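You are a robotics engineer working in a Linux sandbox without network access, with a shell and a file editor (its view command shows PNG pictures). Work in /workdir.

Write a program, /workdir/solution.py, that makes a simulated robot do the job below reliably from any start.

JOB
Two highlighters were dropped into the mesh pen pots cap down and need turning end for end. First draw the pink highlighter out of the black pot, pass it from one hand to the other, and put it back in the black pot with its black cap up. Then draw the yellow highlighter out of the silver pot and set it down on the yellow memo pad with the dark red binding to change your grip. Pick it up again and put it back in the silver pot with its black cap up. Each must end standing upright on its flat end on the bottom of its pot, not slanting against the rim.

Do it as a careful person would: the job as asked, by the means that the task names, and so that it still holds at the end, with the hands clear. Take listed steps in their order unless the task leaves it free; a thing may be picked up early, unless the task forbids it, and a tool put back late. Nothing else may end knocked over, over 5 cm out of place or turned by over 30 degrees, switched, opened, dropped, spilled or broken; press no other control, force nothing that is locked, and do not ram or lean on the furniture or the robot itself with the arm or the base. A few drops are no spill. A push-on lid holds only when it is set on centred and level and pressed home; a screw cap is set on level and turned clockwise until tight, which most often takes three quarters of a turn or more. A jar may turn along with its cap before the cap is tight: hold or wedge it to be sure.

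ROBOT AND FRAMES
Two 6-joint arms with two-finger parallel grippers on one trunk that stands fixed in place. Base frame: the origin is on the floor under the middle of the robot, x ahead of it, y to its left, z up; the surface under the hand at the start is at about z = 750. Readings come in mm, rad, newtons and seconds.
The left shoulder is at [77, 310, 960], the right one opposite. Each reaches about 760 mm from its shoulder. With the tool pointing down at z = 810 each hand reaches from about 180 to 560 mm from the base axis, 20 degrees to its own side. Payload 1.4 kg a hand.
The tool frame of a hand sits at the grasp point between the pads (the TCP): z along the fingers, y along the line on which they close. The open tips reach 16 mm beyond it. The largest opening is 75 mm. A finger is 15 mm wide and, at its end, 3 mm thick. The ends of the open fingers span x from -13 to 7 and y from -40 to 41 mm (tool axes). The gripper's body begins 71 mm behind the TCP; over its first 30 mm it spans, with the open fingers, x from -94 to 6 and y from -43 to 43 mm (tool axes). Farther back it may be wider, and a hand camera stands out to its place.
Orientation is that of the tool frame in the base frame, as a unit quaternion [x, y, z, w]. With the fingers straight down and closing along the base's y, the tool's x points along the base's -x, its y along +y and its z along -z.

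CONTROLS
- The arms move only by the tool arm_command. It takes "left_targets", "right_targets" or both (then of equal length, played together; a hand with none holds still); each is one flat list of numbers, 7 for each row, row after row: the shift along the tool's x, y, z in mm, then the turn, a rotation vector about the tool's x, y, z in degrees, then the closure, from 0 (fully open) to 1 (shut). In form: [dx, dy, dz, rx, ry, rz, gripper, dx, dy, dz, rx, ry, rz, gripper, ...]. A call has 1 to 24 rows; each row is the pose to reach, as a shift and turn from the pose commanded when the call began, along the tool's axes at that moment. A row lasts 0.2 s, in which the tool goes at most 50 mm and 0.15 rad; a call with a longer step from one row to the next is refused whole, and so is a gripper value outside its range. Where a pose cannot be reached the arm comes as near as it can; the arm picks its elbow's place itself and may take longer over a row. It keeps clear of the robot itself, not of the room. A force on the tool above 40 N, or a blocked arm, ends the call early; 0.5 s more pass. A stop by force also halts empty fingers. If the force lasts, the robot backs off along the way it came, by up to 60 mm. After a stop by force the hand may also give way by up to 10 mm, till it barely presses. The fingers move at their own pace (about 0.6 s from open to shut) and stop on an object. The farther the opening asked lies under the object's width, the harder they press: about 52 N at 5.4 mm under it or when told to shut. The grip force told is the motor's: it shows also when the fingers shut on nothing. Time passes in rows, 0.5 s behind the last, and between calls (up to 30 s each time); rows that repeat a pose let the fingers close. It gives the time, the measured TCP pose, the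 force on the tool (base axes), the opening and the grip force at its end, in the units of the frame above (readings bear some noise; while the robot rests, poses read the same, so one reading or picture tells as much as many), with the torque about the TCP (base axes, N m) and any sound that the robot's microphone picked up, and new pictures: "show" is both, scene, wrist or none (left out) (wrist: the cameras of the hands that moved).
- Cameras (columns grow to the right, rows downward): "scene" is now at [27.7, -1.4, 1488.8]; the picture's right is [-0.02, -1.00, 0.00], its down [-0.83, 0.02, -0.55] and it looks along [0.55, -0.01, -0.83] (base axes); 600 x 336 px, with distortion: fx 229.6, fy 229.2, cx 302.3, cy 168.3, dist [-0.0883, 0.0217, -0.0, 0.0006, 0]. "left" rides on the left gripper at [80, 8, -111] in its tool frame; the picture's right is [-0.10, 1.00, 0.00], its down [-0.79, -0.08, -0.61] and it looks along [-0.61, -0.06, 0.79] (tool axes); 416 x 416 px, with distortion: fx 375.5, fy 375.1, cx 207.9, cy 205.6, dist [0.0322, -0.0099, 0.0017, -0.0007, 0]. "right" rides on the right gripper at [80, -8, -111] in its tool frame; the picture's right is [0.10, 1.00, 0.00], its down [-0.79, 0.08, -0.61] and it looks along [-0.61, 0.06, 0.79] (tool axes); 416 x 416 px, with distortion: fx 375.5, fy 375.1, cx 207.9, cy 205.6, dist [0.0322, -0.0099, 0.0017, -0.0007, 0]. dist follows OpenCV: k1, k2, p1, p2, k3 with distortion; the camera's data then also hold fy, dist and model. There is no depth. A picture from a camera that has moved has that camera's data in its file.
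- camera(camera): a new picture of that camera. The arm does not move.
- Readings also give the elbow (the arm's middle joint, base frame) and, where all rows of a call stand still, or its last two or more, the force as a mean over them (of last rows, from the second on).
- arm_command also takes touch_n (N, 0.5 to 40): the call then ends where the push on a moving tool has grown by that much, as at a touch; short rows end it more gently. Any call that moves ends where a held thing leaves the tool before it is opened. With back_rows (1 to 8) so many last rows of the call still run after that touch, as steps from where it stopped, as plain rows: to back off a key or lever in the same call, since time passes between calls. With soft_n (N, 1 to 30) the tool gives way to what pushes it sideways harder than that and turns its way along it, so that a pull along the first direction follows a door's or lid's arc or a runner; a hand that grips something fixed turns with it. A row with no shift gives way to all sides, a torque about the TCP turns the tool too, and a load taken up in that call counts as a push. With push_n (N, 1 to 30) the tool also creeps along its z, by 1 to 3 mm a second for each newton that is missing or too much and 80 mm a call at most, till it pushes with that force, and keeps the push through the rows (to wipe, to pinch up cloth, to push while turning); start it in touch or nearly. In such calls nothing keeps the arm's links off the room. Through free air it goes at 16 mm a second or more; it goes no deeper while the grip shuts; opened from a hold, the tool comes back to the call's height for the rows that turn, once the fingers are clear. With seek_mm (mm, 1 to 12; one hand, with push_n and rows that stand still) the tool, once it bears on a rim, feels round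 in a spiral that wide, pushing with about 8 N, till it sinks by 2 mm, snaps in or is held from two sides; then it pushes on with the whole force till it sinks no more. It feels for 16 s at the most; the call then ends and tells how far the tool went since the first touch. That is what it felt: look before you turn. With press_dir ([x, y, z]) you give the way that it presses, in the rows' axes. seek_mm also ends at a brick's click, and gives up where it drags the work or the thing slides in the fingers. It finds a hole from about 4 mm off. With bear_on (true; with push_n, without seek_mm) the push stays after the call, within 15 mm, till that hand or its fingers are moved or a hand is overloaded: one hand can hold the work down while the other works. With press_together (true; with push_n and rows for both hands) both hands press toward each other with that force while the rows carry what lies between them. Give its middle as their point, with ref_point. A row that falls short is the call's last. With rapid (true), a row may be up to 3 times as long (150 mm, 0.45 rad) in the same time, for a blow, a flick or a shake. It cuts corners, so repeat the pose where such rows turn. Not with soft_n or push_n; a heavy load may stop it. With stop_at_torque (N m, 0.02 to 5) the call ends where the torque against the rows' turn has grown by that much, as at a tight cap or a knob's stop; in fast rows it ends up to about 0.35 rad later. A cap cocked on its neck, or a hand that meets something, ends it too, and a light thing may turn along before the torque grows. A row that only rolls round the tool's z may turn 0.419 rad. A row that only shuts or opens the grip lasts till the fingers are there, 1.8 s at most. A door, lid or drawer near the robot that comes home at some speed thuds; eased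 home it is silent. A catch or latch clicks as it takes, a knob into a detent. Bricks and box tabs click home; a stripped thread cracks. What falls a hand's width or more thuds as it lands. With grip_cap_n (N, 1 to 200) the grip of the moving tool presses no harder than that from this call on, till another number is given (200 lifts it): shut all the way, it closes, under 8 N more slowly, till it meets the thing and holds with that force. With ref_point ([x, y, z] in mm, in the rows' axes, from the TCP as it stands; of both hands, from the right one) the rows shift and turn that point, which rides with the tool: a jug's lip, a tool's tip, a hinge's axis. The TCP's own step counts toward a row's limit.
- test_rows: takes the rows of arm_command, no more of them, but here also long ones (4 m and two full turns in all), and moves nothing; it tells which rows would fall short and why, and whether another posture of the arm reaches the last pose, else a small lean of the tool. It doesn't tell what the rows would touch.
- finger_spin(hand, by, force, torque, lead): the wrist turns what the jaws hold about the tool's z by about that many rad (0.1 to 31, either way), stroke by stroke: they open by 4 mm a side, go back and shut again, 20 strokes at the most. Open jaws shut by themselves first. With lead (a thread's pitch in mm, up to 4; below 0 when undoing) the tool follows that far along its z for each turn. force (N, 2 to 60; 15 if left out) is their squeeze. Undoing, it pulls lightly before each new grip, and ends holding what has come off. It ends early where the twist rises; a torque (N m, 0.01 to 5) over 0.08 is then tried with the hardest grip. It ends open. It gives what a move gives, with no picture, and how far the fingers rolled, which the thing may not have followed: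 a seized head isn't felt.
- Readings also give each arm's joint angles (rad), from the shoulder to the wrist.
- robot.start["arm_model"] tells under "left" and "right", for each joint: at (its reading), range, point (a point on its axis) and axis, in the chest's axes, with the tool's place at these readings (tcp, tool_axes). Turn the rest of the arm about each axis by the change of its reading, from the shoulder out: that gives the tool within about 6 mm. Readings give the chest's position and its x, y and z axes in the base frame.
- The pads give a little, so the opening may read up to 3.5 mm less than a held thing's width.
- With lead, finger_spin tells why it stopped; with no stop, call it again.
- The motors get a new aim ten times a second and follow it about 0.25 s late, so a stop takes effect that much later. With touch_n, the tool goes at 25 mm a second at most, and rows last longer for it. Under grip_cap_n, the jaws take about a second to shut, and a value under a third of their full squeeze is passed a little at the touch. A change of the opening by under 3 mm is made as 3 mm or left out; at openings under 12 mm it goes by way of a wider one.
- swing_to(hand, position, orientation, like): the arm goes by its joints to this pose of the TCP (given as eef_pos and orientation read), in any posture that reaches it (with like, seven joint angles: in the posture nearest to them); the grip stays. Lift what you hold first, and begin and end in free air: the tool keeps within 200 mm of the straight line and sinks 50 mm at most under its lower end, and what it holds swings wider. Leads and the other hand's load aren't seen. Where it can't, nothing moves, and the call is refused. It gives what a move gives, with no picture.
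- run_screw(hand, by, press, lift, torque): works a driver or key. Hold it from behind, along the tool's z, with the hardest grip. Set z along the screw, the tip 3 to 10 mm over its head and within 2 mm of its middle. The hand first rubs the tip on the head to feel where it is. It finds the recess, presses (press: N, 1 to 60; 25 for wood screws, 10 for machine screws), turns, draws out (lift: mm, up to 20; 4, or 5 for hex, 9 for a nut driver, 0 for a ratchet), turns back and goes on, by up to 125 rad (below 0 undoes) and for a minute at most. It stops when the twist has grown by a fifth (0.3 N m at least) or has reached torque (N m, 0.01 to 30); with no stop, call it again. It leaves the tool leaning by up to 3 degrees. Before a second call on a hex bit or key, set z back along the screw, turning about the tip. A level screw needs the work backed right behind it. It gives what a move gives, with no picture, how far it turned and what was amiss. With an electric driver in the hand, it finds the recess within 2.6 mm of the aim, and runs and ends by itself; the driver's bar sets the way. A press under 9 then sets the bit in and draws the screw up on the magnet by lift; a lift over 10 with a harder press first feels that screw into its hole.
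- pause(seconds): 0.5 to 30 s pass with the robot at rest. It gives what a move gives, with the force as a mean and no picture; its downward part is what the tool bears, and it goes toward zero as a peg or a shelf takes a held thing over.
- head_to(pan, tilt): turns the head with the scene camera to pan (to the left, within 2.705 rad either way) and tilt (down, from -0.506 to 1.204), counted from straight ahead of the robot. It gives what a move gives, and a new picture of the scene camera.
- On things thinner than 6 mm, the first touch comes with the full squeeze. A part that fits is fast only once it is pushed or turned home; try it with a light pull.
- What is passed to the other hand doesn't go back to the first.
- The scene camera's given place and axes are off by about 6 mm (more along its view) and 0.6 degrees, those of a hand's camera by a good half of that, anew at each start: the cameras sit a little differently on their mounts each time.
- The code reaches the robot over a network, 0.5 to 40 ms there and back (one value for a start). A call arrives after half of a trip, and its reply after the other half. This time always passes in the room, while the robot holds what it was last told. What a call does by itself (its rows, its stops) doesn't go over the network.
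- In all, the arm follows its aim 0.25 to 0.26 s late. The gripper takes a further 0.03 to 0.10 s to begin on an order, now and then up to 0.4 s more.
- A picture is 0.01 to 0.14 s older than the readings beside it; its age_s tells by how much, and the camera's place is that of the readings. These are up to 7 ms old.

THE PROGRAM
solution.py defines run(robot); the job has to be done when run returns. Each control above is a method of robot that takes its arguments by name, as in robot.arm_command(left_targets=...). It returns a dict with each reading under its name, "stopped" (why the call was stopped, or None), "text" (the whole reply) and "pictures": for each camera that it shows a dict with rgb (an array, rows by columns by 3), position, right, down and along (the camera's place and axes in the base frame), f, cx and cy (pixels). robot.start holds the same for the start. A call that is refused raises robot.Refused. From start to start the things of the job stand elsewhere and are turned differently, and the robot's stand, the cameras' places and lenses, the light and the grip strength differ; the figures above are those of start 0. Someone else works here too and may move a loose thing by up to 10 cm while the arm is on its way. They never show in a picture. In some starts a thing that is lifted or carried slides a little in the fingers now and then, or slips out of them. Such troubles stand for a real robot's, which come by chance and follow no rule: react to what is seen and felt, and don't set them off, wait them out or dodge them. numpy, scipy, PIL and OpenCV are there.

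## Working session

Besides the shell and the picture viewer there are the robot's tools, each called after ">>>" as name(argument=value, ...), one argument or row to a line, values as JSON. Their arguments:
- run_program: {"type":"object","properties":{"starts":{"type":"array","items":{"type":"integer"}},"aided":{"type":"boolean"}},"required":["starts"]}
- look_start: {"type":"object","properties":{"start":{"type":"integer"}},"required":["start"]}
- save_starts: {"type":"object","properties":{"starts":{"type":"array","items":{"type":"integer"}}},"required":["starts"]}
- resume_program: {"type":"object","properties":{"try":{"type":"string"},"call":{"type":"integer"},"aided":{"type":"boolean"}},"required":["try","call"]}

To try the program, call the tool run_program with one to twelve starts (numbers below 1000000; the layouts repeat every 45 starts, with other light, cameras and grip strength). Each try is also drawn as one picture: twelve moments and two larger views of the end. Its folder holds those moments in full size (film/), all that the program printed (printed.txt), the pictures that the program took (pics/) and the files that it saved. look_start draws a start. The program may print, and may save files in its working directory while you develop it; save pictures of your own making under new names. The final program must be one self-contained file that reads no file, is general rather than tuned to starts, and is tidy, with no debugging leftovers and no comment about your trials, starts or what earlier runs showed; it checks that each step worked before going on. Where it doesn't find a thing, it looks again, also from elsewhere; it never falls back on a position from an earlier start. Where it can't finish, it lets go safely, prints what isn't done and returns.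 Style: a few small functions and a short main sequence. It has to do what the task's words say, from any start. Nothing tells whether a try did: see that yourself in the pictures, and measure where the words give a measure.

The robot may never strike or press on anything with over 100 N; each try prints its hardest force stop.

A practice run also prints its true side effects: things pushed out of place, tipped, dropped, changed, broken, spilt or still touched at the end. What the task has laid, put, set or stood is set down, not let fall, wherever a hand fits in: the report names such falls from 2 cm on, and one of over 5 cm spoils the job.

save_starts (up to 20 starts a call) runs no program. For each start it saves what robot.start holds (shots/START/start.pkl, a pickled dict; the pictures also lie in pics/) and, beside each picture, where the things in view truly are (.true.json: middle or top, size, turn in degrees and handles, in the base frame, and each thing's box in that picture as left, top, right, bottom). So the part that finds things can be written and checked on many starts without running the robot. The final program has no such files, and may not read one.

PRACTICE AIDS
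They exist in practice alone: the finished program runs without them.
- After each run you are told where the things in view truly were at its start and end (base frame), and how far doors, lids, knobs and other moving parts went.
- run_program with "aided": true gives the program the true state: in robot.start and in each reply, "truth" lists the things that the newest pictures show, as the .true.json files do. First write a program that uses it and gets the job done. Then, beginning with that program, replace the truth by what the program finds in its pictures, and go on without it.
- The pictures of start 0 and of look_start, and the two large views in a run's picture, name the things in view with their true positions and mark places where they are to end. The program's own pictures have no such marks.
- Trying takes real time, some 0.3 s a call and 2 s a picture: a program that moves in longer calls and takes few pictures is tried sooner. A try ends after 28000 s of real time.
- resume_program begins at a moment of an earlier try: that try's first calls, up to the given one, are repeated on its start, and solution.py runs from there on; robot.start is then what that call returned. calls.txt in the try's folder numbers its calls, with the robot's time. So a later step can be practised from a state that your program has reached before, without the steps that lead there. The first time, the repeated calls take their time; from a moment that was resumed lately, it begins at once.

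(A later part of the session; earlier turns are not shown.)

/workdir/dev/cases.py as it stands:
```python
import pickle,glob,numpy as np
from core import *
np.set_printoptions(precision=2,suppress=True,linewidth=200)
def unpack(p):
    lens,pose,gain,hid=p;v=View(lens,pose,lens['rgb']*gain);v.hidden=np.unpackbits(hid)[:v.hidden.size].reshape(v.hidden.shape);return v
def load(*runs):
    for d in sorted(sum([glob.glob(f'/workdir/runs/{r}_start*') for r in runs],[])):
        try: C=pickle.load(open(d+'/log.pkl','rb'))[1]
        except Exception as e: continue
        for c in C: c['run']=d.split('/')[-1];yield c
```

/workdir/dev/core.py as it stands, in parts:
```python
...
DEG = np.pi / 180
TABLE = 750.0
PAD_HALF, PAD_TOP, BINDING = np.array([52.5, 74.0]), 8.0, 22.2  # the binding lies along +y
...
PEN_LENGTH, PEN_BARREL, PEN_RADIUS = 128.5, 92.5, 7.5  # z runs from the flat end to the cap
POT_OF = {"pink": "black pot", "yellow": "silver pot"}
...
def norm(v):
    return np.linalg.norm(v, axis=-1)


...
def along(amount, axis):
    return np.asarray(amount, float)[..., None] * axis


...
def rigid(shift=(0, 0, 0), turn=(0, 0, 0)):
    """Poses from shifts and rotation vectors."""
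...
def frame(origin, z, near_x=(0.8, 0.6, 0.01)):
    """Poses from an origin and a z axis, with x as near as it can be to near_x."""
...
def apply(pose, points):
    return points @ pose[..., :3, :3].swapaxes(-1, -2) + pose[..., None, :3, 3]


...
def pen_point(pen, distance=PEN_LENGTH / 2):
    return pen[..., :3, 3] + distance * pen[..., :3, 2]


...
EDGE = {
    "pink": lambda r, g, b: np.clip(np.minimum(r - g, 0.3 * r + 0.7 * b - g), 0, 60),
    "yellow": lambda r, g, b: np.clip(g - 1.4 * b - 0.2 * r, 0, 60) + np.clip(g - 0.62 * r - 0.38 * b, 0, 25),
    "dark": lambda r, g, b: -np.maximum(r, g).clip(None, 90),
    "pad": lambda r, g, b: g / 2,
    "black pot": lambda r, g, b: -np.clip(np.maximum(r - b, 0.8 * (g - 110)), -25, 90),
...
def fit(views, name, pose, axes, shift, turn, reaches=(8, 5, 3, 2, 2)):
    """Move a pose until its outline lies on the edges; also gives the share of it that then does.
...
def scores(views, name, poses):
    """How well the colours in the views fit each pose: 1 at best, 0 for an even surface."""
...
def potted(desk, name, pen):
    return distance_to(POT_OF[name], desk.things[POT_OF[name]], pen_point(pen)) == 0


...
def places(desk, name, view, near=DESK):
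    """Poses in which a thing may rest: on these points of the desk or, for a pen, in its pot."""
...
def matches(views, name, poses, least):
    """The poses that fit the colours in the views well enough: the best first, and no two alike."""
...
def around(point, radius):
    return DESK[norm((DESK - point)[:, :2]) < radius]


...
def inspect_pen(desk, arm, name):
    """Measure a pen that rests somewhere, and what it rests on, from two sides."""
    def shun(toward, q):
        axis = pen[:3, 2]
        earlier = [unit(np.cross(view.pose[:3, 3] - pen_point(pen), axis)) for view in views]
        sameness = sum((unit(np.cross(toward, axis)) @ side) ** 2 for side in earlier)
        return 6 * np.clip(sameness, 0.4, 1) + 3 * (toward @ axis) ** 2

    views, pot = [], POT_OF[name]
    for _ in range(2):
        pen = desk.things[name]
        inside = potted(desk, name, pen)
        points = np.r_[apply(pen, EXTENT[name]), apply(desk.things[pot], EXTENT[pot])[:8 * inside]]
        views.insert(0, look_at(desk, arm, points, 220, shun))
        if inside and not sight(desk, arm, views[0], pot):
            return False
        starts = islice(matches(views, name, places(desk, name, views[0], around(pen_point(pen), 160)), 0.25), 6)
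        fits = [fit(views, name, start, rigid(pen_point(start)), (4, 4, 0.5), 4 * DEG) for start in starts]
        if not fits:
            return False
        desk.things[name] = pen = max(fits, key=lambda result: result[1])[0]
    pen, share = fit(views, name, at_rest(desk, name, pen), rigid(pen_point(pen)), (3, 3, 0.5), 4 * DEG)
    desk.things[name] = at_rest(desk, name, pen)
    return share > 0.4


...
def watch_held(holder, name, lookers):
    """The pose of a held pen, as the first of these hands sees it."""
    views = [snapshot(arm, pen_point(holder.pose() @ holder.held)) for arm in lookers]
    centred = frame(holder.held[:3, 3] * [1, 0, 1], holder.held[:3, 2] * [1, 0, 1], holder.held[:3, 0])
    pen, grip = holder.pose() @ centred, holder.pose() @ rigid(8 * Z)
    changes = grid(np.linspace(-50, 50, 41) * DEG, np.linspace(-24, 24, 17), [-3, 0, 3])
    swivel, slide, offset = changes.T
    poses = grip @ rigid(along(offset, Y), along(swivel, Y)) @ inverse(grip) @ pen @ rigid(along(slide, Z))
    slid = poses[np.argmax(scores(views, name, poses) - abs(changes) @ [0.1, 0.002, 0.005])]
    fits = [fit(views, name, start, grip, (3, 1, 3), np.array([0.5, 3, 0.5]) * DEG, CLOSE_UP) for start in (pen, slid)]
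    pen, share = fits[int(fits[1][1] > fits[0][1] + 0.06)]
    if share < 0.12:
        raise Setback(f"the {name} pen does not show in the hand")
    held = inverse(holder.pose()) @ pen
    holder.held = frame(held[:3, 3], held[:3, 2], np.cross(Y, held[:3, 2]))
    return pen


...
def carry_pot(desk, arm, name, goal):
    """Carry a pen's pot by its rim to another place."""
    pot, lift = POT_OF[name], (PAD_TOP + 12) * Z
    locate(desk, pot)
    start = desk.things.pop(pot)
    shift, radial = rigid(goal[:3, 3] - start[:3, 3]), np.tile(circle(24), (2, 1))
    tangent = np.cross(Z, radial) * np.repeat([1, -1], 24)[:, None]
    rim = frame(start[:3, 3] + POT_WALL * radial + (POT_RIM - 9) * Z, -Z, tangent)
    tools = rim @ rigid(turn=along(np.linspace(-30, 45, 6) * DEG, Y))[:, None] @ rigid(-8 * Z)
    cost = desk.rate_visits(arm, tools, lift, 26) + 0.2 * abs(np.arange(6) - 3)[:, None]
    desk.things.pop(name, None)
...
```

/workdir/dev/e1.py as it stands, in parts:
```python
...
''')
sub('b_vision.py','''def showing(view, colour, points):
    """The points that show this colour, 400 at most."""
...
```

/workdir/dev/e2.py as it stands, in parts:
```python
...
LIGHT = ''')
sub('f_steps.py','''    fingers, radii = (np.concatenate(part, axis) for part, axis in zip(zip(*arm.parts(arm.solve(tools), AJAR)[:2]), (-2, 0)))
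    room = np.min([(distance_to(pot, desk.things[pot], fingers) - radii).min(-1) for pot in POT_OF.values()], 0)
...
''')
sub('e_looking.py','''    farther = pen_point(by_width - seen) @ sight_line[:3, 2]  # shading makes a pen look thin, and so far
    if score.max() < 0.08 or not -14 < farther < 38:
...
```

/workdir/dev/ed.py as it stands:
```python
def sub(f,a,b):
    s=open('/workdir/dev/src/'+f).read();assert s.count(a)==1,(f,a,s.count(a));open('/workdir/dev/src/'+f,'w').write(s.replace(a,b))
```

```bash
cd /workdir/dev; cat > t24.py <<'E'
# gather the two-view pen measurements, with pot and pad poses
from cases import *
import re
out=[]
for d in sorted(sum([glob.glob(f'/workdir/runs/{r}_start*') for r in ('023','024','027','030','031')],[])):
    try: C=pickle.load(open(d+'/log.pkl','rb'))[1]
    except Exception as e: continue
    things={}
    for c in C:
        if c['pose'] is None: continue
        if c['name'] in('pad','black pot','silver pot') and c['out'][1]>.4:
            p=c['out'][0];things[c['name']]=frame([*p[:2,3],TABLE],Z,p[:3,0])
        if c['name'] in POT_OF and len(c['views'])==2 and tuple(c['args'][1])==(3,3,0.5):
            if c['name']=='yellow' or len(out)%3==0: out.append(dict(c,things=dict(things),run=d.split('/')[-1]))
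print(len(out));pickle.dump(out,open('pens.pkl','wb'))
E
python t24.py; ls -la pens.pkl
cat > t25.py <<'E'
from cases import *
import core,sys,types
C=pickle.load(open('pens.pkl','rb'))
var=sys.argv[1]
if var=='b': core.EDGE['yellow']=lambda r,g,b: np.clip(g-1.4*b-0.2*r,0,60)+2*np.clip(g-0.62*r-0.38*b,0,25)
if var=='c': core.EDGE['yellow']=lambda r,g,b: np.clip(g-1.4*b-0.2*r,0,60)+3*np.clip(g-0.62*r-0.38*b,1,20)
res=[]
for c in C:
    if c['name']!='yellow': continue
    desk=types.SimpleNamespace(things=c['things']);name=c['name'];pen=c['out'][0]
    if not potted(desk,name,pen): continue
    V=[unpack(v) for v in c['views']]
    p2,s2=fit(V,name,c['pose'],*c['args'])
    v=V[1]
    starts=list(islice(matches([v],name,places(desk,name,v,around(pen_point(pen),160)),0.25),6))
    fits=[fit([v],name,s,rigid(pen_point(s)),(4,4,.5),4*DEG) for s in starts]
    info=[(round(f[1],2),round(float(scores([v],name,s[None])[0]),2),round(float(scores([v],name,f[0][None])[0]),2),bool(potted(desk,name,f[0])),int(norm(apply(f[0],along([0,PEN_LENGTH],Z))-apply(pen,along([0,PEN_LENGTH],Z))).max())) for s,f in zip(starts,fits)]
    res.append((c['run'],c['k'],c['out'][1],s2,norm(apply(p2,along([0,PEN_LENGTH],Z))-apply(pen,along([0,PEN_LENGTH],Z))).max(),info))
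pickle.dump(res,open(f'res_{var}.pkl','wb'))
E
(time python t25.py a) 2>&1 | tail -5 & (python t25.py b; ) ; wait; python t25.py c
```

```text
160
-rw-r--r-- 1 agent agent 173435221 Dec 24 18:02 pens.pkl

real	0m59.110s
user	0m57.554s
sys	0m0.974s
```

```bash
cd /workdir/dev; cat > t26.py <<'E'
import pickle,numpy as np,sys
for var in sys.argv[1:]:
    R=pickle.load(open(f'res_{var}.pkl','rb'))
    s=np.array([r[3] for r in R]);print(var,len(R),'share',np.percentile(s,[0,5,10,25,50,90]).round(2),'move',np.percentile([r[4] for r in R],[50,90,100]).round(1))
    for lab,key in(('share',lambda i:i[0]),('share+score',lambda i:i[0]+i[2]),('share+score0',lambda i:i[0]+i[1]),('share+pot',lambda i:i[0]+i[2]+.1*i[3])):
        e=np.array([max(r[5],key=key)[4] if r[5] else 999 for r in R]);print('  ',lab,(e>15).sum(),(e>30).sum(),(e>60).sum())
    for r in R:
        if r[5] and max(r[5],key=lambda i:i[0])[4]>30 : print('     ',r[0],r[1],round(r[3],2),r[5])
E
python t26.py a b c
```

```text
a 99 share [0.13 0.3  0.35 0.46 0.54 0.71] move [0.  0.1 0.1]
   share 27 25 14
   share+score 26 24 10
   share+score0 34 32 13
   share+pot 24 22 8
      023_start27 63 0.44 [(np.float32(0.33), 0.39, 0.28, True, 67), (np.float32(0.26), 0.38, 0.38, True, 137), (np.float32(0.26), 0.36, 0.36, True, 139), (np.float32(0.32), 0.36, 0.25, True, 61), (np.float32(0.2), 0.35, 0.35, True, 137), (np.float32(0.32), 0.35, 0.31, True, 116)]
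      023_start30 57 0.28 [(np.float32(0.03), 0.25, 0.18, True, 130)]
      023_start30 60 0.38 [(np.float32(0.26), 0.61, 0.58, True, 33), (np.float32(0.36), 0.6, 0.56, False, 216), (np.float32(0.42), 0.57, 0.53, False, 183), (np.float32(0.37), 0.57, 0.56, True, 7), (np.float32(0.39), 0.56, 0.56, False, 215), (np.float32(0.36), 0.55, 0.53, True, 18)]
      024_start28 78 0.22 [(np.float32(0.3), 0.62, 0.52, False, 190), (np.float32(0.28), 0.58, 0.54, False, 203), (np.float32(0.31), 0.57, 0.52, False, 229), (np.float32(0.29), 0.55, 0.57, False, 198), (np.float32(0.27), 0.54, 0.53, False, 209), (np.float32(0.27), 0.53, 0.53, False, 215)]
      024_start28 82 0.45 [(np.float32(0.26), 0.66, 0.59, False, 170), (np.float32(0.41), 0.62, 0.6, True, 130), (np.float32(0.27), 0.59, 0.65, False, 173), (np.float32(0.5), 0.58, 0.59, True, 129), (np.float32(0.27), 0.57, 0.55, False, 184), (np.float32(0.41), 0.54, 0.58, True, 3)]
      024_start31 50 0.65 [(np.float32(0.4), 0.66, 0.64, True, 38), (np.float32(0.48), 0.61, 0.6, True, 11), (np.float32(0.36), 0.6, 0.59, True, 27), (np.float32(0.47), 0.57, 0.51, False, 216), (np.float32(0.43), 0.55, 0.45, False, 172), (np.float32(0.49), 0.54, 0.54, False, 212)]
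      024_start33 54 0.67 [(np.float32(0.36), 0.8, 0.72, True, 46), (np.float32(0.37), 0.67, 0.65, True, 26), (np.float32(0.46), 0.64, 0.61, True, 5), (np.float32(0.48), 0.61, 0.55, False, 203), (np.float32(0.28), 0.59, 0.63, True, 17), (np.float32(0.37), 0.59, 0.69, True, 40)]
      024_start33 82 0.44 [(np.float32(0.29), 0.56, 0.47, False, 202), (np.float32(0.32), 0.52, 0.47, False, 212), (np.float32(0.31), 0.52, 0.47, False, 218), (np.float32(0.25), 0.48, 0.4, False, 230), (np.float32(0.29), 0.48, 0.42, False, 222), (np.float32(0.31), 0.47, 0.44, False, 221)]
      024_start36 50 0.19 [(np.float32(0.27), 0.61, 0.61, False, 208), (np.float32(0.26), 0.59, 0.61, False, 205), (np.float32(0.31), 0.57, 0.52, False, 211), (np.float32(0.28), 0.56, 0.61, False, 207), (np.float32(0.19), 0.55, 0.57, False, 220), (np.float32(0.41), 0.52, 0.4, False, 218)]
      027_start188 91 0.43 [(np.float32(0.3), 0.54, 0.39, False, 258), (np.float32(0.39), 0.53, 0.56, True, 5), (np.float32(0.35), 0.52, 0.38, False, 273), (np.float32(0.13), 0.52, 0.5, False, 250), (np.float32(0.18), 0.51, 0.51, False, 242), (np.float32(0.46), 0.49, 0.46, True, 34)]
      027_start56 51 0.78 [(np.float32(0.58), 0.82, 0.71, True, 51), (np.float32(0.49), 0.73, 0.77, True, 37), (np.float32(0.53), 0.68, 0.66, True, 7), (np.float32(0.45), 0.65, 0.68, True, 37), (np.float32(0.42), 0.63, 0.6, True, 17), (np.float32(0.43), 0.56, 0.53, False, 203)]
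      030_start323 61 0.58 [(np.float32(0.51), 0.73, 0.71, True, 48), (np.float32(0.5), 0.64, 0.67, True, 42), (np.float32(0.54), 0.64, 0.64, True, 14), (np.float32(0.34), 0.61, 0.58, False, 208), (np.float32(0.55), 0.61, 0.64, True, 6), (np.float32(0.61), 0.61, 0.8, True, 56)]
      030_start58 51 0.83 [(np.float32(0.56), 0.84, 0.78, True, 12), (np.float32(0.57), 0.7, 0.6, True, 129), (np.float32(0.55), 0.69, 0.68, True, 31), (np.float32(0.61), 0.68, 0.64, True, 135), (np.float32(0.58), 0.67, 0.69, True, 15), (np.float32(0.38), 0.67, 0.57, True, 54)]
      030_start60 51 0.64 [(np.float32(0.67), 0.7, 0.7, True, 50), (np.float32(0.6), 0.64, 0.62, True, 34), (np.float32(0.6), 0.63, 0.62, True, 4), (np.float32(0.62), 0.58, 0.63, True, 21), (np.float32(0.6), 0.56, 0.64, True, 36), (np.float32(0.59), 0.54, 0.63, True, 17)]
      030_start62 78 0.29 [(np.float32(0.3), 0.61, 0.5, False, 181), (np.float32(0.27), 0.57, 0.52, False, 197), (np.float32(0.27), 0.54, 0.51, False, 204), (np.float32(0.26), 0.54, 0.49, False, 214), (np.float32(0.28), 0.5, 0.53, False, 192), (np.float32(0.13), 0.48, 0.57, False, 194)]
      030_start64 51 0.67 [(np.float32(0.64), 0.83, 0.74, True, 38), (np.float32(0.68), 0.74, 0.72, True, 6), (np.float32(0.65), 0.71, 0.74, True, 39), (np.float32(0.63), 0.71, 0.71, True, 9), (np.float32(0.69), 0.71, 0.69, True, 40), (np.float32(0.54), 0.68, 0.67, True, 31)]
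      030_start66 51 0.73 [(np.float32(0.45), 0.81, 0.76, True, 32), (np.float32(0.37), 0.71, 0.67, True, 7), (np.float32(0.43), 0.7, 0.61, True, 30), (np.float32(0.44), 0.69, 0.68, True, 19), (np.float32(0.38), 0.67, 0.65, True, 4), (np.float32(0.37), 0.6, 0.59, False, 181)]
      031_start458 61 0.54 [(np.float32(0.53), 0.73, 0.73, True, 37), (np.float32(0.51), 0.66, 0.66, True, 7), (np.float32(0.52), 0.65, 0.69, True, 31), (np.float32(0.55), 0.61, 0.66, True, 5), (np.float32(0.57), 0.61, 0.69, True, 38), (np.float32(0.42), 0.6, 0.66, True, 17)]
      031_start67 51 0.41 [(np.float32(0.54), 0.62, 0.6, True, 40), (np.float32(0.5), 0.61, 0.66, True, 8), (np.float32(0.53), 0.57, 0.6, True, 34), (np.float32(0.3), 0.52, 0.54, False, 200), (np.float32(0.36), 0.52, 0.49, False, 203), (np.float32(0.35), 0.5, 0.43, False, 144)]
      031_start67 79 0.38 [(np.float32(0.35), 0.58, 0.55, True, 2), (np.float32(0.46), 0.46, 0.45, True, 34), (np.float32(0.45), 0.45, 0.49, True, 6), (np.float32(0.33), 0.45, 0.28, False, 241), (np.float32(0.32), 0.44, 0.44, False, 206), (np.float32(0.36), 0.44, 0.44, True, 41)]
      031_start71 51 0.6 [(np.float32(0.47), 0.67, 0.7, True, 43), (np.float32(0.45), 0.64, 0.63, True, 5), (np.float32(0.41), 0.63, 0.62, True, 31), (np.float32(0.37), 0.58, 0.47, False, 221), (np.float32(0.47), 0.58, 0.63, True, 2), (np.float32(0.33), 0.55, 0.48, False, 175)]
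      031_start72 49 0.3 [(np.float32(0.34), 0.56, 0.41, False, 201), (np.float32(0.36), 0.54, 0.45, False, 233), (np.float32(0.17), 0.54, 0.46, False, 182), (np.float32(0.18), 0.53, 0.48, False, 226), (np.float32(0.37), 0.52, 0.51, False, 198), (np.float32(0.17), 0.48, 0.42, False, 203)]
      031_start72 52 0.3 [(np.float32(0.55), 0.77, 0.75, True, 3), (np.float32(0.42), 0.65, 0.64, True, 57), (np.float32(0.34), 0.63, 0.61, True, 35), (np.float32(0.41), 0.62, 0.65, True, 68), (np.float32(0.38), 0.6, 0.7, True, 15), (np.float32(0.58), 0.59, 0.55, False, 147)]
      031_start72 56 0.47 [(np.float32(0.76), 0.78, 0.78, True, 33), (np.float32(0.7), 0.77, 0.78, True, 5), (np.float32(0.59), 0.67, 0.76, True, 21), (np.float32(0.69), 0.66, 0.77, True, 2), (np.float32(0.62), 0.65, 0.75, True, 23), (np.float32(0.65), 0.61, 0.77, True, 27)]
      031_start72 83 0.13 [(np.float32(0.23), 0.51, 0.5, False, 197), (np.float32(0.24), 0.47, 0.45, False, 205), (np.float32(0.25), 0.47, 0.46, False, 205), (np.float32(0.25), 0.44, 0.44, True, 12), (np.float32(0.24), 0.42, 0.41, False, 213), (np.float32(0.24), 0.41, 0.41, False, 218)]
b 99 share [0.24 0.39 0.51 0.6  0.66 0.76] move [0.5 1.4 4.3]
   share 13 10 8
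   share+score 21 18 8
   share+score0 17 15 8
   share+pot 21 18 8
      023_start27 63 0.53 [(np.float32(0.41), 0.39, 0.29, True, 66), (np.float32(0.28), 0.38, 0.37, True, 137), (np.float32(0.29), 0.36, 0.37, True, 139), (np.float32(0.39), 0.36, 0.31, True, 61), (np.float32(0.23), 0.35, 0.34, True, 137), (np.float32(0.37), 0.35, 0.31, True, 116)]
      023_start30 57 0.35 [(np.float32(0.04), 0.25, 0.16, True, 130)]
      023_start30 60 0.44 [(np.float32(0.38), 0.61, 0.59, True, 32), (np.float32(0.36), 0.6, 0.56, False, 215), (np.float32(0.44), 0.57, 0.65, False, 179), (np.float32(0.42), 0.57, 0.56, True, 7), (np.float32(0.41), 0.56, 0.56, False, 215), (np.float32(0.41), 0.55, 0.52, True, 16)]
      024_start28 78 0.36 [(np.float32(0.39), 0.62, 0.53, False, 189), (np.float32(0.31), 0.58, 0.54, False, 201), (np.float32(0.32), 0.57, 0.51, False, 229), (np.float32(0.36), 0.55, 0.61, False, 198), (np.float32(0.3), 0.54, 0.53, False, 209), (np.float32(0.28), 0.53, 0.5, False, 211)]
      024_start33 82 0.61 [(np.float32(0.4), 0.56, 0.49, False, 203), (np.float32(0.37), 0.52, 0.47, False, 211), (np.float32(0.26), 0.52, 0.49, False, 218), (np.float32(0.29), 0.48, 0.39, False, 228), (np.float32(0.33), 0.48, 0.42, False, 222), (np.float32(0.35), 0.47, 0.44, False, 221)]
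      024_start36 50 0.26 [(np.float32(0.32), 0.61, 0.61, False, 209), (np.float32(0.24), 0.59, 0.61, False, 204), (np.float32(0.3), 0.57, 0.54, False, 211), (np.float32(0.28), 0.56, 0.61, False, 207), (np.float32(0.17), 0.55, 0.57, False, 219), (np.float32(0.43), 0.52, 0.41, False, 219)]
      030_start62 78 0.49 [(np.float32(0.36), 0.61, 0.5, False, 186), (np.float32(0.32), 0.57, 0.53, False, 198), (np.float32(0.29), 0.54, 0.5, False, 204), (np.float32(0.15), 0.54, 0.54, False, 210), (np.float32(0.32), 0.5, 0.53, False, 191), (np.float32(0.15), 0.48, 0.57, False, 195)]
      030_start66 51 0.82 [(np.float32(0.53), 0.81, 0.79, True, 31), (np.float32(0.5), 0.71, 0.67, True, 5), (np.float32(0.49), 0.7, 0.61, True, 30), (np.float32(0.5), 0.69, 0.69, True, 20), (np.float32(0.51), 0.67, 0.66, True, 4), (np.float32(0.42), 0.6, 0.59, False, 182)]
      031_start72 49 0.4 [(np.float32(0.33), 0.56, 0.43, False, 201), (np.float32(0.34), 0.54, 0.46, False, 234), (np.float32(0.22), 0.54, 0.52, False, 187), (np.float32(0.19), 0.53, 0.49, False, 225), (np.float32(0.36), 0.52, 0.51, False, 198), (np.float32(0.18), 0.48, 0.41, False, 203)]
      031_start72 52 0.34 [(np.float32(0.59), 0.77, 0.75, True, 3), (np.float32(0.66), 0.65, 0.64, True, 58), (np.float32(0.51), 0.63, 0.61, True, 37), (np.float32(0.65), 0.62, 0.65, True, 59), (np.float32(0.43), 0.6, 0.72, True, 14), (np.float32(0.44), 0.59, 0.56, False, 146)]
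c 99 share [0.28 0.48 0.59 0.66 0.73 0.82] move [0.8 1.7 4.8]
   share 10 8 7
   share+score 17 14 7
   share+score0 15 13 7
   share+pot 17 14 7
      023_start27 63 0.59 [(np.float32(0.47), 0.39, 0.3, True, 66), (np.float32(0.25), 0.38, 0.36, True, 137), (np.float32(0.29), 0.36, 0.37, True, 139), (np.float32(0.47), 0.36, 0.3, True, 60), (np.float32(0.26), 0.35, 0.34, True, 137), (np.float32(0.36), 0.35, 0.29, True, 115)]
      023_start30 57 0.4 [(np.float32(0.11), 0.25, 0.05, True, 130)]
      024_start28 78 0.48 [(np.float32(0.44), 0.62, 0.52, False, 194), (np.float32(0.35), 0.58, 0.54, False, 200), (np.float32(0.33), 0.57, 0.51, False, 229), (np.float32(0.38), 0.55, 0.6, False, 197), (np.float32(0.3), 0.54, 0.51, False, 210), (np.float32(0.18), 0.53, 0.54, False, 212)]
      024_start33 82 0.68 [(np.float32(0.39), 0.56, 0.48, False, 203), (np.float32(0.42), 0.52, 0.47, False, 212), (np.float32(0.34), 0.52, 0.48, False, 218), (np.float32(0.32), 0.48, 0.39, False, 227), (np.float32(0.36), 0.48, 0.42, False, 221), (np.float32(0.37), 0.47, 0.44, False, 221)]
      024_start36 50 0.28 [(np.float32(0.29), 0.61, 0.6, False, 208), (np.float32(0.22), 0.59, 0.62, False, 205), (np.float32(0.3), 0.57, 0.53, False, 211), (np.float32(0.26), 0.56, 0.61, False, 207), (np.float32(0.2), 0.55, 0.51, False, 221), (np.float32(0.41), 0.52, 0.4, False, 219)]
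      030_start62 78 0.61 [(np.float32(0.4), 0.61, 0.5, False, 186), (np.float32(0.36), 0.57, 0.52, False, 198), (np.float32(0.31), 0.54, 0.49, False, 203), (np.float32(0.18), 0.54, 0.54, False, 209), (np.float32(0.35), 0.5, 0.53, False, 192), (np.float32(0.19), 0.48, 0.57, False, 195)]
      031_start72 49 0.48 [(np.float32(0.32), 0.56, 0.43, False, 200), (np.float32(0.4), 0.54, 0.46, False, 235), (np.float32(0.22), 0.54, 0.52, False, 187), (np.float32(0.18), 0.53, 0.51, False, 226), (np.float32(0.38), 0.52, 0.5, False, 198), (np.float32(0.15), 0.48, 0.43, False, 202)]
      031_start72 52 0.34 [(np.float32(0.67), 0.77, 0.8, True, 6), (np.float32(0.84), 0.65, 0.64, True, 58), (np.float32(0.66), 0.63, 0.6, True, 41), (np.float32(0.84), 0.62, 0.65, True, 59), (np.float32(0.64), 0.6, 0.78, True, 8), (np.float32(0.41), 0.59, 0.54, False, 144)]
```

```bash
cd /workdir/dev; cat > t27.py <<'E'
from cases import *
import core,sys
A=core.EDGE['yellow'];B=lambda r,g,b: np.clip(g-1.4*b-0.2*r,0,60)+2*np.clip(g-0.62*r-0.38*b,0,25)
rest=[];held=[];width=[]
for c in load(*sys.argv[1:]):
    if c['name']!='yellow' or c['pose'] is None: continue
    sh=tuple(np.ravel(c['args'][1]))
    if sh not in((3,2,.3),(3,2,40),(3,1,3)): continue
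    V=[unpack(v) for v in c['views']];o=[]
    for F in(A,B):
        core.EDGE['yellow']=F;o.append(fit(V,'yellow',c['pose'],*c['args']))
    ax=c['args'][0][:3,:3]
    d=[pen_point(p-c['pose'])@ax for p,s in o];ang=np.degrees(np.arccos(np.clip(o[0][0][:3,2]@o[1][0][:3,2],-1,1)))
    {(3,2,.3):rest,(3,2,40):width,(3,1,3):held}[sh].append([*d[0],*d[1],o[0][1],o[1][1],ang])
for n,L in(('rest',rest),('width',width),('held',held)):
    L=np.array(L);print(n,len(L),'diff',np.percentile(abs(L[:,:3]-L[:,3:6]),[50,90,100],axis=0).T.tolist() and np.percentile(abs(L[:,:3]-L[:,3:6]),[50,90,100],axis=0).T.round(2).tolist(),'share',np.percentile(L[:,6],[0,10,50]),np.percentile(L[:,7],[0,10,50]),'ang',np.percentile(L[:,8],[50,90,100]))
    if n=='width': print(np.percentile(L[:,2],[0,2,10,50,100]),np.percentile(L[:,5],[0,2,10,50,100]))
E
python t27.py 030 > a.txt & python t27.py 031 027; wait; cat a.txt
```

```text
rest 114 diff [[0.02, 0.16, 2.23], [0.08, 0.39, 0.88], [0.01, 0.05, 0.13]] share [0.08 0.15 0.37] [0.11 0.22 0.37] ang [0.03 0.07 0.37]
width 114 diff [[0.15, 0.59, 1.11], [0.06, 0.19, 1.29], [2.46, 5.61, 17.5]] share [0.1  0.25 0.43] [0.14 0.29 0.41] ang [0.02 0.09 0.29]
[-0.83  0.69  3.71  8.7  60.33] [-3.79 -0.52  1.05  6.68 44.45]
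held 74 diff [[0.07, 0.21, 0.5], [0.08, 0.23, 0.48], [0.12, 0.4, 1.52]] share [0.09 0.29 0.43] [0.1  0.41 0.5 ] ang [0.11 0.26 0.4 ]
rest 60 diff [[0.03, 0.09, 7.69], [0.1, 0.4, 0.66], [0.02, 0.05, 0.1]] share [0.02 0.13 0.36] [0.09 0.2  0.37] ang [0.04 0.08 0.23]
width 60 diff [[0.18, 0.63, 2.64], [0.08, 0.19, 0.6], [2.85, 6.79, 10.65]] share [0.07 0.24 0.43] [0.14 0.26 0.41] ang [0.03 0.11 0.18]
[ 1.61  3.11  4.57 10.91 34.71] [-1.6   0.26  1.65  7.02 33.97]
held 40 diff [[0.1, 0.2, 10.24], [0.05, 0.13, 0.25], [0.1, 0.37, 3.42]] share [0.23 0.34 0.46] [0.42 0.43 0.52] ang [0.14 0.29 0.82]
```

```bash
cd /workdir/runs; grep -n "" 031_start69/trace.txt | cut -c1-190 | sed -n '/LOCATE yellow/,$p' | grep -v "fit .* pad\|pot share" | head -120
```

```text
73:[116 147s] LOCATE yellow
76:[124 158s]  fit 52 yellow share 0.56 moved [-0.3 -0.6  0.5  0.1  0.4 -0.2] mid[ 434.5 -140.5  812.6] ax[  1.4  49.3 -87. ] tilt 150.4
77:[124 158s] PICK yellow
78:[124 158s]  plan grip the yellow pen 6.6 [0, 38, 0]
79:[126 163s] CLOSE_ON left alpha 90.0 skew 0.0 end [-9.  0. 11.] flat mid[ 434.5 -140.5  812.8] ax[  1.4  49.3 -87. ] tilt 150.4
80:[129 167s]  fit 54 yellow share 0.36 moved [-1.5  1.3  3.4 -0.  -0.  -0. ] mid[ 435.8 -140.2  809.2] ax[  1.4  49.3 -87. ] tilt 150.4
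81:[129 167s]  fit 55 yellow share 0.41 moved [-10.9  -0.1  -4.7   0.1   0.   -0. ] mid[ 435.2 -152.   807.9] ax[  1.3  49.3 -87. ] tilt 150.4
82:[130 169s]  glide left miss [ 0.3  2.4 -0.2 -0.1 -0.3 -0. ] tol 3 at [ 436.1 -132.1  879.8]
83:[131 169s]  fit 56 yellow share 0.26 moved [-1.  -1.2  1.7  0.1 -0.   0. ] mid[ 435.6 -140.5  809.5] ax[  1.3  49.3 -87. ] tilt 150.4
84:[131 169s]  fit 57 yellow share 0.41 moved [-10.5  -0.6  -6.2   0.1   0.    0. ] mid[ 434.6 -152.7  809.8] ax[  1.2  49.4 -87. ] tilt 150.4
85:[132 171s]  glide left miss [-0.6  0.9  0.8 -0.3 -0.4 -0.2] tol 1.5 at [ 435.2 -158.2  863.7]
86:[133 172s]  fit 58 yellow share 0.16 moved [-1.2 -1.9  1.7 -0.1 -0.   0. ] mid[ 434.7 -140.7  808.2] ax[  1.4  49.3 -87. ] tilt 150.4
87:[133 172s]  fit 59 yellow share 0.29 moved [-10.6  -0.3  -7.9   0.    0.   -0. ] mid[ 434.  -153.7  809.8] ax[  1.3  49.3 -87. ] tilt 150.4
88:[135 174s]  glide left miss [-0.6  0.9 -0.1 -0.1 -0.1  0.1] tol 1.3 at [ 434.3 -158.3  862.4]
89:[136 175s]  grip left 0.0 gap 13.6
90:[137 177s]  glide left miss [-0.5 -0.4  0.4 -0.1  0.  -0.2] tol 10 at [ 432.2 -179.5  973.6]
91:[137 177s] LAY left yellow
92:[141 183s]  glide left miss [-1.4  0.6 -0.7 -0.1 -0.1  0.2] tol 2 at [340.5  52.5 784.5]
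93:[144 187s]  glide left miss [-0.8  0.8 -1.5 -0.1 -0.4  0.1] tol 2 at [340.5  52.5 776.5]
94:[145 188s]  grip left 18.0 gap 18.3
95:[146 189s]  grip left 24 gap 24.5
96:[147 190s]  grip left 40.0 gap 40.3
97:[148 192s]  glide left miss [-0.3  0.9 -4.9 -0.8 -0.4 -0.3] tol 10 at [339.8  52.9 850. ]
98:[148 192s] LOCATE pad
100:[151 194s] LOCATE yellow
101:[157 202s]  fit 61 yellow share 0.91 moved [-0.8 -0.  -0.  -0.   0.4  0. ] mid[353.4 103.7 765.2] ax[24.9 96.8  0.8] tilt 89.6
102:[157 202s] PICK yellow
103:[157 202s]  plan grip the yellow pen 2.5 [0, 31, 18]
104:[157 202s] CLOSE_ON left alpha 60.0 skew 0.0 end [-10.3   0.    4.5] cap mid[353.4 103.7 765.5] ax[24.9 96.9  0. ] tilt 90.0
105:[160 207s]  fit 63 yellow share 0.30 moved [ 0.1 -0.7 -0.7 -0.  -0.   0. ] mid[352.6 103.1 765.6] ax[24.9 96.8 -0. ] tilt 90.0
106:[160 207s]  fit 64 yellow share 0.34 moved [-12.3   0.3  -3.4   0.   -0.    0. ] mid[352.   99.8 753.2] ax[24.9 96.8 -0. ] tilt 90.0
107:[161 209s]  glide left miss [-0.  -0.3  2.2  0.2  0.3 -0.1] tol 3 at [370.7 173.5 800.6]
108:[162 210s]  fit 65 yellow share 0.39 moved [-0.1 -1.4 -2.1 -0.   0.   0. ] mid[350.7 101.5 765.5] ax[25.  96.8  0. ] tilt 90.0
109:[162 210s]  fit 66 yellow share 0.45 moved [-4.6  0.2 -1.   0.  -0.   0. ] mid[350.6 100.5 760.9] ax[25.  96.8 -0. ] tilt 90.0
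110:[164 212s]  glide left miss [ 0.4 -0.2 -0.  -0.1  0.6 -0.2] tol 1.5 at [365.3 158.  774.5]
111:[165 213s]  fit 67 yellow share 0.45 moved [-0.1  0.3  0.2 -0.   0.  -0. ] mid[351.3 102.3 765.5] ax[25.  96.8  0.1] tilt 90.0
112:[165 213s]  fit 68 yellow share 0.53 moved [-3.7  0.2 -0.5 -0.  -0.  -0. ] mid[351.4 101.8 761.7] ax[25.1 96.8  0. ] tilt 90.0
113:[167 215s]  glide left miss [-0.   0.2 -0.2 -0.   0.3 -0.3] tol 1.3 at [365.7 158.1 774.5]
114:[168 216s]  grip left 0.0 gap 13.9
115:[169 218s] STOPPED stopped in row 5 (left hand): the held thing left the tool; the commanded pose is now the measured one
116:[169 218s] PRINT Setback: left arm: the pen slipped out
117:[169 218s] RECOVER
118:[169 218s] LOCATE yellow
119:[178 230s]  fit 69 yellow share 0.92 moved [-0.7  0.   0.   0.   0.4 -0. ] mid[353.9 104.  765.2] ax[26.  96.6  0.7] tilt 89.6
120:[178 230s] PICK yellow
121:[178 230s]  plan grip the yellow pen 2.5 [0, 31, 18]
122:[178 230s] CLOSE_ON left alpha 60.0 skew 0.0 end [-10.3   0.    4.5] cap mid[353.9 104.  765.5] ax[26.  96.6  0. ] tilt 90.0
123:[181 234s]  fit 71 yellow share 0.34 moved [-0.  -0.9 -0.1 -0.   0.   0. ] mid[354.  103.9 765.5] ax[26.1 96.5  0. ] tilt 90.0
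124:[181 234s]  fit 72 yellow share 0.41 moved [-10.1   0.1  -2.9  -0.   -0.    0. ] mid[353.3 101.  755.4] ax[26.1 96.5 -0. ] tilt 90.0
125:[183 237s]  glide left miss [-0.4 -0.7 -0.3  0.2  0.3 -0.1] tol 3 at [372.9 174.  800.5]
126:[184 238s]  fit 73 yellow share 0.40 moved [-0.1 -1.3 -1.5 -0.   0.   0. ] mid[352.4 102.8 765.4] ax[26.1 96.5  0. ] tilt 90.0
127:[184 238s]  fit 74 yellow share 0.48 moved [-3.7  0.1 -0.8  0.  -0.   0. ] mid[352.3 102.  761.8] ax[26.  96.5 -0. ] tilt 90.0
128:[186 240s]  glide left miss [-0.1  0.5 -0.2  0.1  0.2  0.5] tol 1.5 at [367.4 158.6 774.5]
129:[187 241s]  fit 75 yellow share 0.44 moved [-0.1 -0.1 -0.8 -0.   0.  -0. ] mid[352.1 102.2 765.3] ax[26.1 96.5  0. ] tilt 90.0
130:[187 241s]  fit 76 yellow share 0.45 moved [-1.5  0.1 -0.2  0.1 -0.   0. ] mid[352.1 102.  763.8] ax[26.  96.6 -0. ] tilt 90.0
131:[188 242s]  glide left miss [ 0.   0.2  0.2 -0.  -0.1  0. ] tol 1.3 at [367.2 157.8 774.4]
132:[189 244s]  grip left 0.0 gap 13.9
133:[190 246s] STOPPED stopped in row 8 (left hand): the held thing left the tool; the commanded pose is now the measured one
134:[190 246s] PRINT Setback: left arm: the pen slipped out
135:[190 246s] RECOVER
136:[190 246s] LOCATE yellow
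137:[199 257s]  fit 77 yellow share 0.90 moved [-0.6  0.   0.  -0.   0.2  0. ] mid[358.7 159.2 765.1] ax[16.9 98.6  0.3] tilt 89.8
138:[199 257s] PICK yellow
139:[199 257s]  plan grip the yellow pen 1.3 [0, 33, 18]
140:[199 257s] CLOSE_ON left alpha 75.0 skew 0.0 end [-11.6   0.    0.6] cap mid[358.7 159.2 765.5] ax[16.9 98.6  0. ] tilt 90.0
141:[202 262s]  fit 79 yellow share 0.35 moved [ 0.   1.9 -0.1  0.1 -0.  -0. ] mid[358.5 159.1 765.5] ax[16.7 98.6 -0. ] tilt 90.0
142:[202 262s]  fit 80 yellow share 0.39 moved [-8.4  0.4  0.1  0.  -0.  -0. ] mid[358.9 159.2 757. ] ax[16.7 98.6 -0. ] tilt 90.0
143:[203 264s]  glide left miss [ 0.9  1.5  1.8 -0.   0.  -0.1] tol 3 at [368.7 219.3 798.1]
144:[204 265s]  fit 81 yellow share 0.37 moved [-0.5 -1.1 -1.8  0.   0.   0. ] mid[357.  157.5 765. ] ax[16.7 98.6 -0. ] tilt 90.0
145:[204 265s]  fit 82 yellow share 0.37 moved [-1.7  0.   0.1  0.  -0.   0. ] mid[357.1 157.7 763.3] ax[16.7 98.6 -0. ] tilt 90.0
146:[209 271s]  glide left miss [ 0.  -0.1 -0.6 -0.1 -0.3  0.2] tol 1.5 at [366.  210.6 768.7]
147:[210 271s]  fit 83 yellow share 0.39 moved [ 0.5  2.4  1.   0.1 -0.  -0. ] mid[357.6 159.  765.5] ax[16.5 98.6 -0. ] tilt 90.0
148:[210 271s]  fit 84 yellow share 0.43 moved [-0.8  0.1  0.1  0.  -0.   0. ] mid[357.7 159.2 764.7] ax[16.4 98.6 -0.1] tilt 90.0
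149:[214 276s]  glide left miss [ 0.5 -0.7  0.1  0.1 -0.2  0.1] tol 1.3 at [366.4 211.6 769.1]
150:[215 277s]  grip left 0.0 gap 13.9
151:[216 279s]  glide left miss [-0.2 -2.2 -2.   0.3 -0.1  0.1] tol 10 at [366.6 212.1 884. ]
152:[216 279s] STAND left yellow
154:[224 290s]  fit 86 yellow share 0.10 moved [ 6.4 -1.5 -3.8 -0.3 -1.9  0. ] mid[ 431.2 -136.1  924.1] ax[  0.3   2.6 100. ] tilt 1.5
155:[224 290s]  fit 88 yellow share 0.09 moved [ 2.5 -1.6  1.6 -0.4 -0.5  0. ] mid[ 430.3 -133.9  923.5] ax[  1.2   0.3 100. ] tilt 0.7
156:[224 290s] PRINT Setback: the yellow pen does not show in the hand
157:[224 290s] RECOVER
158:[224 290s] STAND left yellow
160:[233 299s]  fit 91 yellow share 0.09 moved [ 7.8 -1.6 -3.4 -0.5 -1.6  0. ] mid[ 431.2 -138.9  925.2] ax[  0.5   2.3 100. ] tilt 1.4
161:[233 299s]  fit 93 yellow share 0.56 moved [13.7 -2.  -7.2  0.2 -4.3  0. ] mid[ 448.8 -181.6  945.5] ax[-27.8  75.8  59. ] tilt 53.8
162:[233 299s]  held left alpha 20.7 skew 0.2 end [-2.3  0.5  2.9] cap
163:[233 299s] PRINT Setback: there is no way to set the yellow pen down
164:[233 299s] RECOVER
165:[233 299s] PUT_ASIDE left yellow
166:[233 299s]  plan let go 815.4 [3353]
167:[233 299s] LAY left yellow
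168:[238 307s]  glide left miss [-0.1 -0.4  1.   0.4  0.1 -0. ] tol 2 at [ 503.5 -151.7  826.1]
169:[240 310s]  glide left miss [-0.6  0.7 -0.1  0.4  0.5 -0.3] tol 2 at [ 503.5 -151.7  818.1]
170:[241 311s]  grip left 18.0 gap 17.7
171:[242 312s]  grip left 24 gap 23.6
172:[243 313s]  grip left 40.0 gap 39.7
173:[244 315s]  glide left miss [ 1.8 -5.6 -3.7  0.6  0.   0.5] tol 10 at [479.6 -94.4 860. ]
174:[244 315s] LOCATE pad
176:[247 318s] LOCATE yellow
177:[255 329s]  fit 96 yellow share 0.88 moved [ 0.7 -0.   0.   0.  -0.7 -0. ] mid[ 530.3 -213.4  757.4] ax[ -0.5 100.   -1.2] tilt 90.7
178:[255 329s] PICK yellow
179:[255 329s]  plan grip the yellow pen 14.8 [1, 34, 0]
180:[255 329s] CLOSE_ON right alpha 75.0 skew 0.0 end [-8.7  0.   8.4] flat mid[ 530.3 -213.4  757.5] ax[ -0.5 100.    0. ] tilt 90.0
181:[259 339s]  fit 98 yellow share 0.49 moved [ 0.5  0.2 -3.1 -0.  -0.  -0. ] mid[ 530.6 -216.5  758. ] ax[ -0.4 100.   -0. ] tilt 90.0
182:[259 339s]  fit 99 yellow share 0.51 moved [-5.7  0.3 -1.2 -0.   0.   0. ] mid[ 530.9 -217.7  752.3] ax[ -0.4 100.   -0. ] tilt 90.0
183:[260 340s]  glide right miss [ 1.   1.5  0.  -0.2  0.4 -0.1] tol 3 at [ 530.9 -280.5  797. ]
184:[261 341s]  fit 100 yellow share 0.50 moved [-0.4  0.4  1.3  0.  -0.  -0. ] mid[ 529.9 -213.4  757.2] ax[ -0.4 100.   -0.1] tilt 90.0
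185:[261 341s]  fit 101 yellow share 0.51 moved [-6.   0.4 -1.7  0.1  0.  -0. ] mid[ 530.3 -215.1  751.2] ax[ -0.6 100.   -0. ] tilt 90.0
186:[263 344s]  glide right miss [-0.4 -0.2 -1.   0.3 -0.3  0.1] tol 1.5 at [ 530.2 -271.5  767.6]
187:[264 344s]  fit 102 yellow share 0.53 moved [-0.5 -2.2  0.6  0.  -0.   0. ] mid[ 529.6 -212.8  756.9] ax[ -0.5 100.   -0.1] tilt 90.1
188:[264 344s]  fit 103 yellow share 0.49 moved [-4.4  0.3 -1.8  0.   0.  -0. ] mid[ 529.9 -214.7  752.5] ax[ -0.6 100.   -0.1] tilt 90.0
189:[266 346s]  glide right miss [ 0.1 -0.7 -0.5  0.3 -0.4  0.1] tol 1.3 at [ 529.9 -270.9  767.3]
190:[267 348s]  grip right 0.0 gap 13.6
191:[268 350s] STOPPED stopped in row 5 (right hand): the held thing left the tool; the commanded pose is now the measured one
192:[268 350s] PRINT Setback: right arm: the pen slipped out
193:[268 350s] RECOVER
194:[268 350s] LOCATE yellow
195:[271 354s]  match yellow 0.42 
196:[277 362s]  fit 104 yellow share 0.83 moved [ 0.7  0.   0.   0.  -0.7 -0.3] mid[ 529.5 -219.1  757.4] ax[ -2.7 100.   -1.2] tilt 90.7
197:[277 362s] PICK yellow
198:[277 362s]  plan grip the yellow pen 14.8 [1, 38, 0]
```

```bash
cd /workdir/dev; python - <<'E'
from ed import sub
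sub('b_vision.py',"0, 60) + np.clip(g - 0.62 * r - 0.38 * b, 0, 25),","0, 60) + np.clip(2 * g - 1.24 * r - 0.76 * b, 0, 50),")
sub('e_looking.py',"""        starts = islice(matches(views, name, places(desk, name, views[0], around(pen_point(pen), 160)), 0.25), 6)
""","""        near = around(pen_point(pen), 20 if inside else 160)
        starts = islice(matches(views, name, places(desk, name, views[0], near), 0.25), 6)
""")
sub('e_looking.py',"np.linspace(-50, 50, 41) * DEG","np.linspace(-95, 95, 77) * DEG")
sub('f_steps.py',"(PAD_TOP + 12) * Z","(PAD_TOP + 18) * Z")
E
sh build.sh; awk 'length>120' core.py; cat pmall.sh; cat pm.py | head -60
```

```text
(OMP_NUM_THREADS=1 python3 pm.py $(seq 0 22) > /tmp/a.txt &  OMP_NUM_THREADS=1 python3 pm.py $(seq 23 44) > /tmp/b.txt; wait); cat /tmp/a.txt /tmp/b.txt | sed 's/ | / /g; s/ t=.*//;s/grip //g;s/room/r/g;s/reach //g' | cut -c1-200
"planner test on a kinematic mock"
import sys,pickle,json,time,core
from core import *
np.set_printoptions(precision=1,suppress=True,linewidth=200)
def layout(s):
    T=[t for c in('scene','left','right') for t in json.load(open(f'/workdir/shots/{s}/pics/000_{c}.true.json'))['things']]
    pots=sorted({tuple((t.get('centre') or t['top'])[:2]) for t in T if t['name'].startswith('pen pot')},key=lambda c:-c[1])
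    pad=[t for t in T if t['name']=='memo pad'][0];rng=np.random.default_rng(s)
    if len(pots)<2: pots=pots+[(470,-90)] if pots[0][1]>20 else [(520,170)]+pots
    out={'pad':rigid([*pad['centre'][:2],750],pad['yaw']*DEG*Z)}
    for (n,p),c in zip(POT_OF.items(),pots):
        c=np.r_[c,750.];out[p]=rigid(c);a=[t for t in T if t['name']=='highlighter' and norm(t['centre'][:2]-c[:2])<30]
        d=unit((a[0]['centre']-c)*[1,1,0]) if a else circle(360)[rng.integers(360)]
        foot=c-26.5*d+7.6*Z;P=frame(foot,c+28.5*d+98*Z-foot)@FLIP;out[n]=frame(P[:3,3],P[:3,2],Z)
    return out
class Mock:
    class Refused(Exception): pass
    def __init__(s,n):
        s.start=pickle.load(open(f'/workdir/shots/{n}/start.pkl','rb'));s.r=dict(s.start);s.t=0;s.n=0
    def test_rows(s,**k): return {'text':''}
    def arm_command(s,show=None,**k):
        for h,side in(('left',1),('right',-1)):
            if h+'_targets' in k:
                a=np.reshape(k[h+'_targets'],(-1,7));assert len(a)<=24
                P=rigid(a[:,:3],a[:,3:6]*DEG);d=between(np.r_[np.eye(4)[None],P[:-1]],P)
                assert norm(d[:,:3]).max()<50 and norm(d[:,3:]).max()<.15,d
                arm=s.desk.arms[side<0];q=joints_for(side,links(side,arm.aim)[-1]@P[-1])-arm.lead
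                s.r[h+'_joint angles']=np.insert(q,2,0);s.r[h+'_finger_gap']=max(14,75*(1-a[-1,6]))
        s.t+=.2*len(a)+.5;s.n+=1;s.r['stopped']=None;s.r['text']='';return s.r
core.snapshot=lambda arm,t:type('V',(),{'pose':arm.eye(arm.q)})
core.scores=lambda v,n,P:np.ones(len(P))
core.sight=lambda *a:True
core.watch_resting=lambda v,n,p,q:p
core.best_match=lambda v,n,P,l:P[len(P)//2]
core.fit=lambda v,n,p,*a:(p,1)
core.watch_held=lambda h,n,l:h.pose()@h.held
def _loc(d,n):
    if n not in d.things: d.things[n]=rigid(d.things[POT_OF[n]][:3,3]-d.homes[POT_OF[n]][:3,3])@layout(s)[n]
core.locate=_loc
info=[]
def wrap(name):
    f=getattr(core,name)
    def g(*a):
        r=f(*a);c=np.asarray(a[0])[r]
        if a[1]!="take the pen" and (a[1]!="get a view" and np.size(a[0])>6 or c>9): info.append(f'{a[1].split()[0]} {c:.1f}'+(f' {"LR"[r[0]]}{[-75,-60,-45,-20,0,20,40,60,75,90,105][r[1]//4]}{"dt"[r[1]//2%2]}' if len(r)==3 else ''))
        return r
    setattr(core,name,g)
wrap('cheapest')
_co=core.close_on
def co(d,arm,pen,g,o):
    t=pen@inverse(g);P=[p for o in(40,27,14) for p in arm.parts(arm.solve(t),o)[:2]]
    r=min((distance_to(p,d.things[p],c)-rr).min() for c,rr in P for p in POT_OF.values())
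    if r<20: info.append(f'room {r:.1f} s{abs(t[2,1]):.1f} reach {norm(t[:2,3]-[60,300*arm.side]):.0f}')
    return _co(d,arm,pen,g,o)
core.close_on=co
if __name__=='__main__':
  for s in (map(int,sys.argv[1:]) if sys.argv[1:] else range(45)):
    m=Mock(s);d=m.desk=Desk(m);d.things=layout(s);d.calibrated=True;t=time.process_time();info.clear()
    far=norm(d.things['black pot'][:2,3]-[60,-300])
    def say(*a):
```

```bash
cd /workdir/dev; sed -e 's/around(pen_point(pen),160)/around(pen_point(pen),20)/' t25.py > t28.py; python t28.py d; python t26.py d | cut -c1-330; cat ../solution.py
```

```text
d 99 share [0.24 0.39 0.51 0.6  0.66 0.76] move [0.5 1.4 4.3]
   share 7 4 2
   share+score 16 13 2
   share+score0 12 10 2
   share+pot 16 13 2
      023_start27 63 0.53 [(np.float32(0.41), 0.39, 0.29, True, 66), (np.float32(0.28), 0.38, 0.37, True, 137), (np.float32(0.29), 0.36, 0.37, True, 139), (np.float32(0.39), 0.36, 0.31, True, 61), (np.float32(0.23), 0.35, 0.34, True, 137), (np.float32(0.37), 0.35, 0.31, True, 116)]
      023_start30 57 0.35 [(np.float32(0.04), 0.25, 0.16, True, 130)]
      030_start66 51 0.82 [(np.float32(0.53), 0.81, 0.79, True, 31), (np.float32(0.5), 0.71, 0.67, True, 5), (np.float32(0.49), 0.7, 0.61, True, 30), (np.float32(0.5), 0.69, 0.69, True, 20), (np.float32(0.51), 0.67, 0.66, True, 4), (np.float32(0.43), 0.59, 0.51, True, 46)]
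      031_start72 52 0.34 [(np.float32(0.59), 0.77, 0.75, True, 3), (np.float32(0.66), 0.65, 0.64, True, 58), (np.float32(0.51), 0.63, 0.61, True, 37), (np.float32(0.65), 0.62, 0.65, True, 59), (np.float32(0.43), 0.6, 0.72, True, 14), (np.float32(0.51), 0.58, 0.72, True, 23)]
import sys
sys.path.insert(0, '/workdir/dev')
from wrap import run
```

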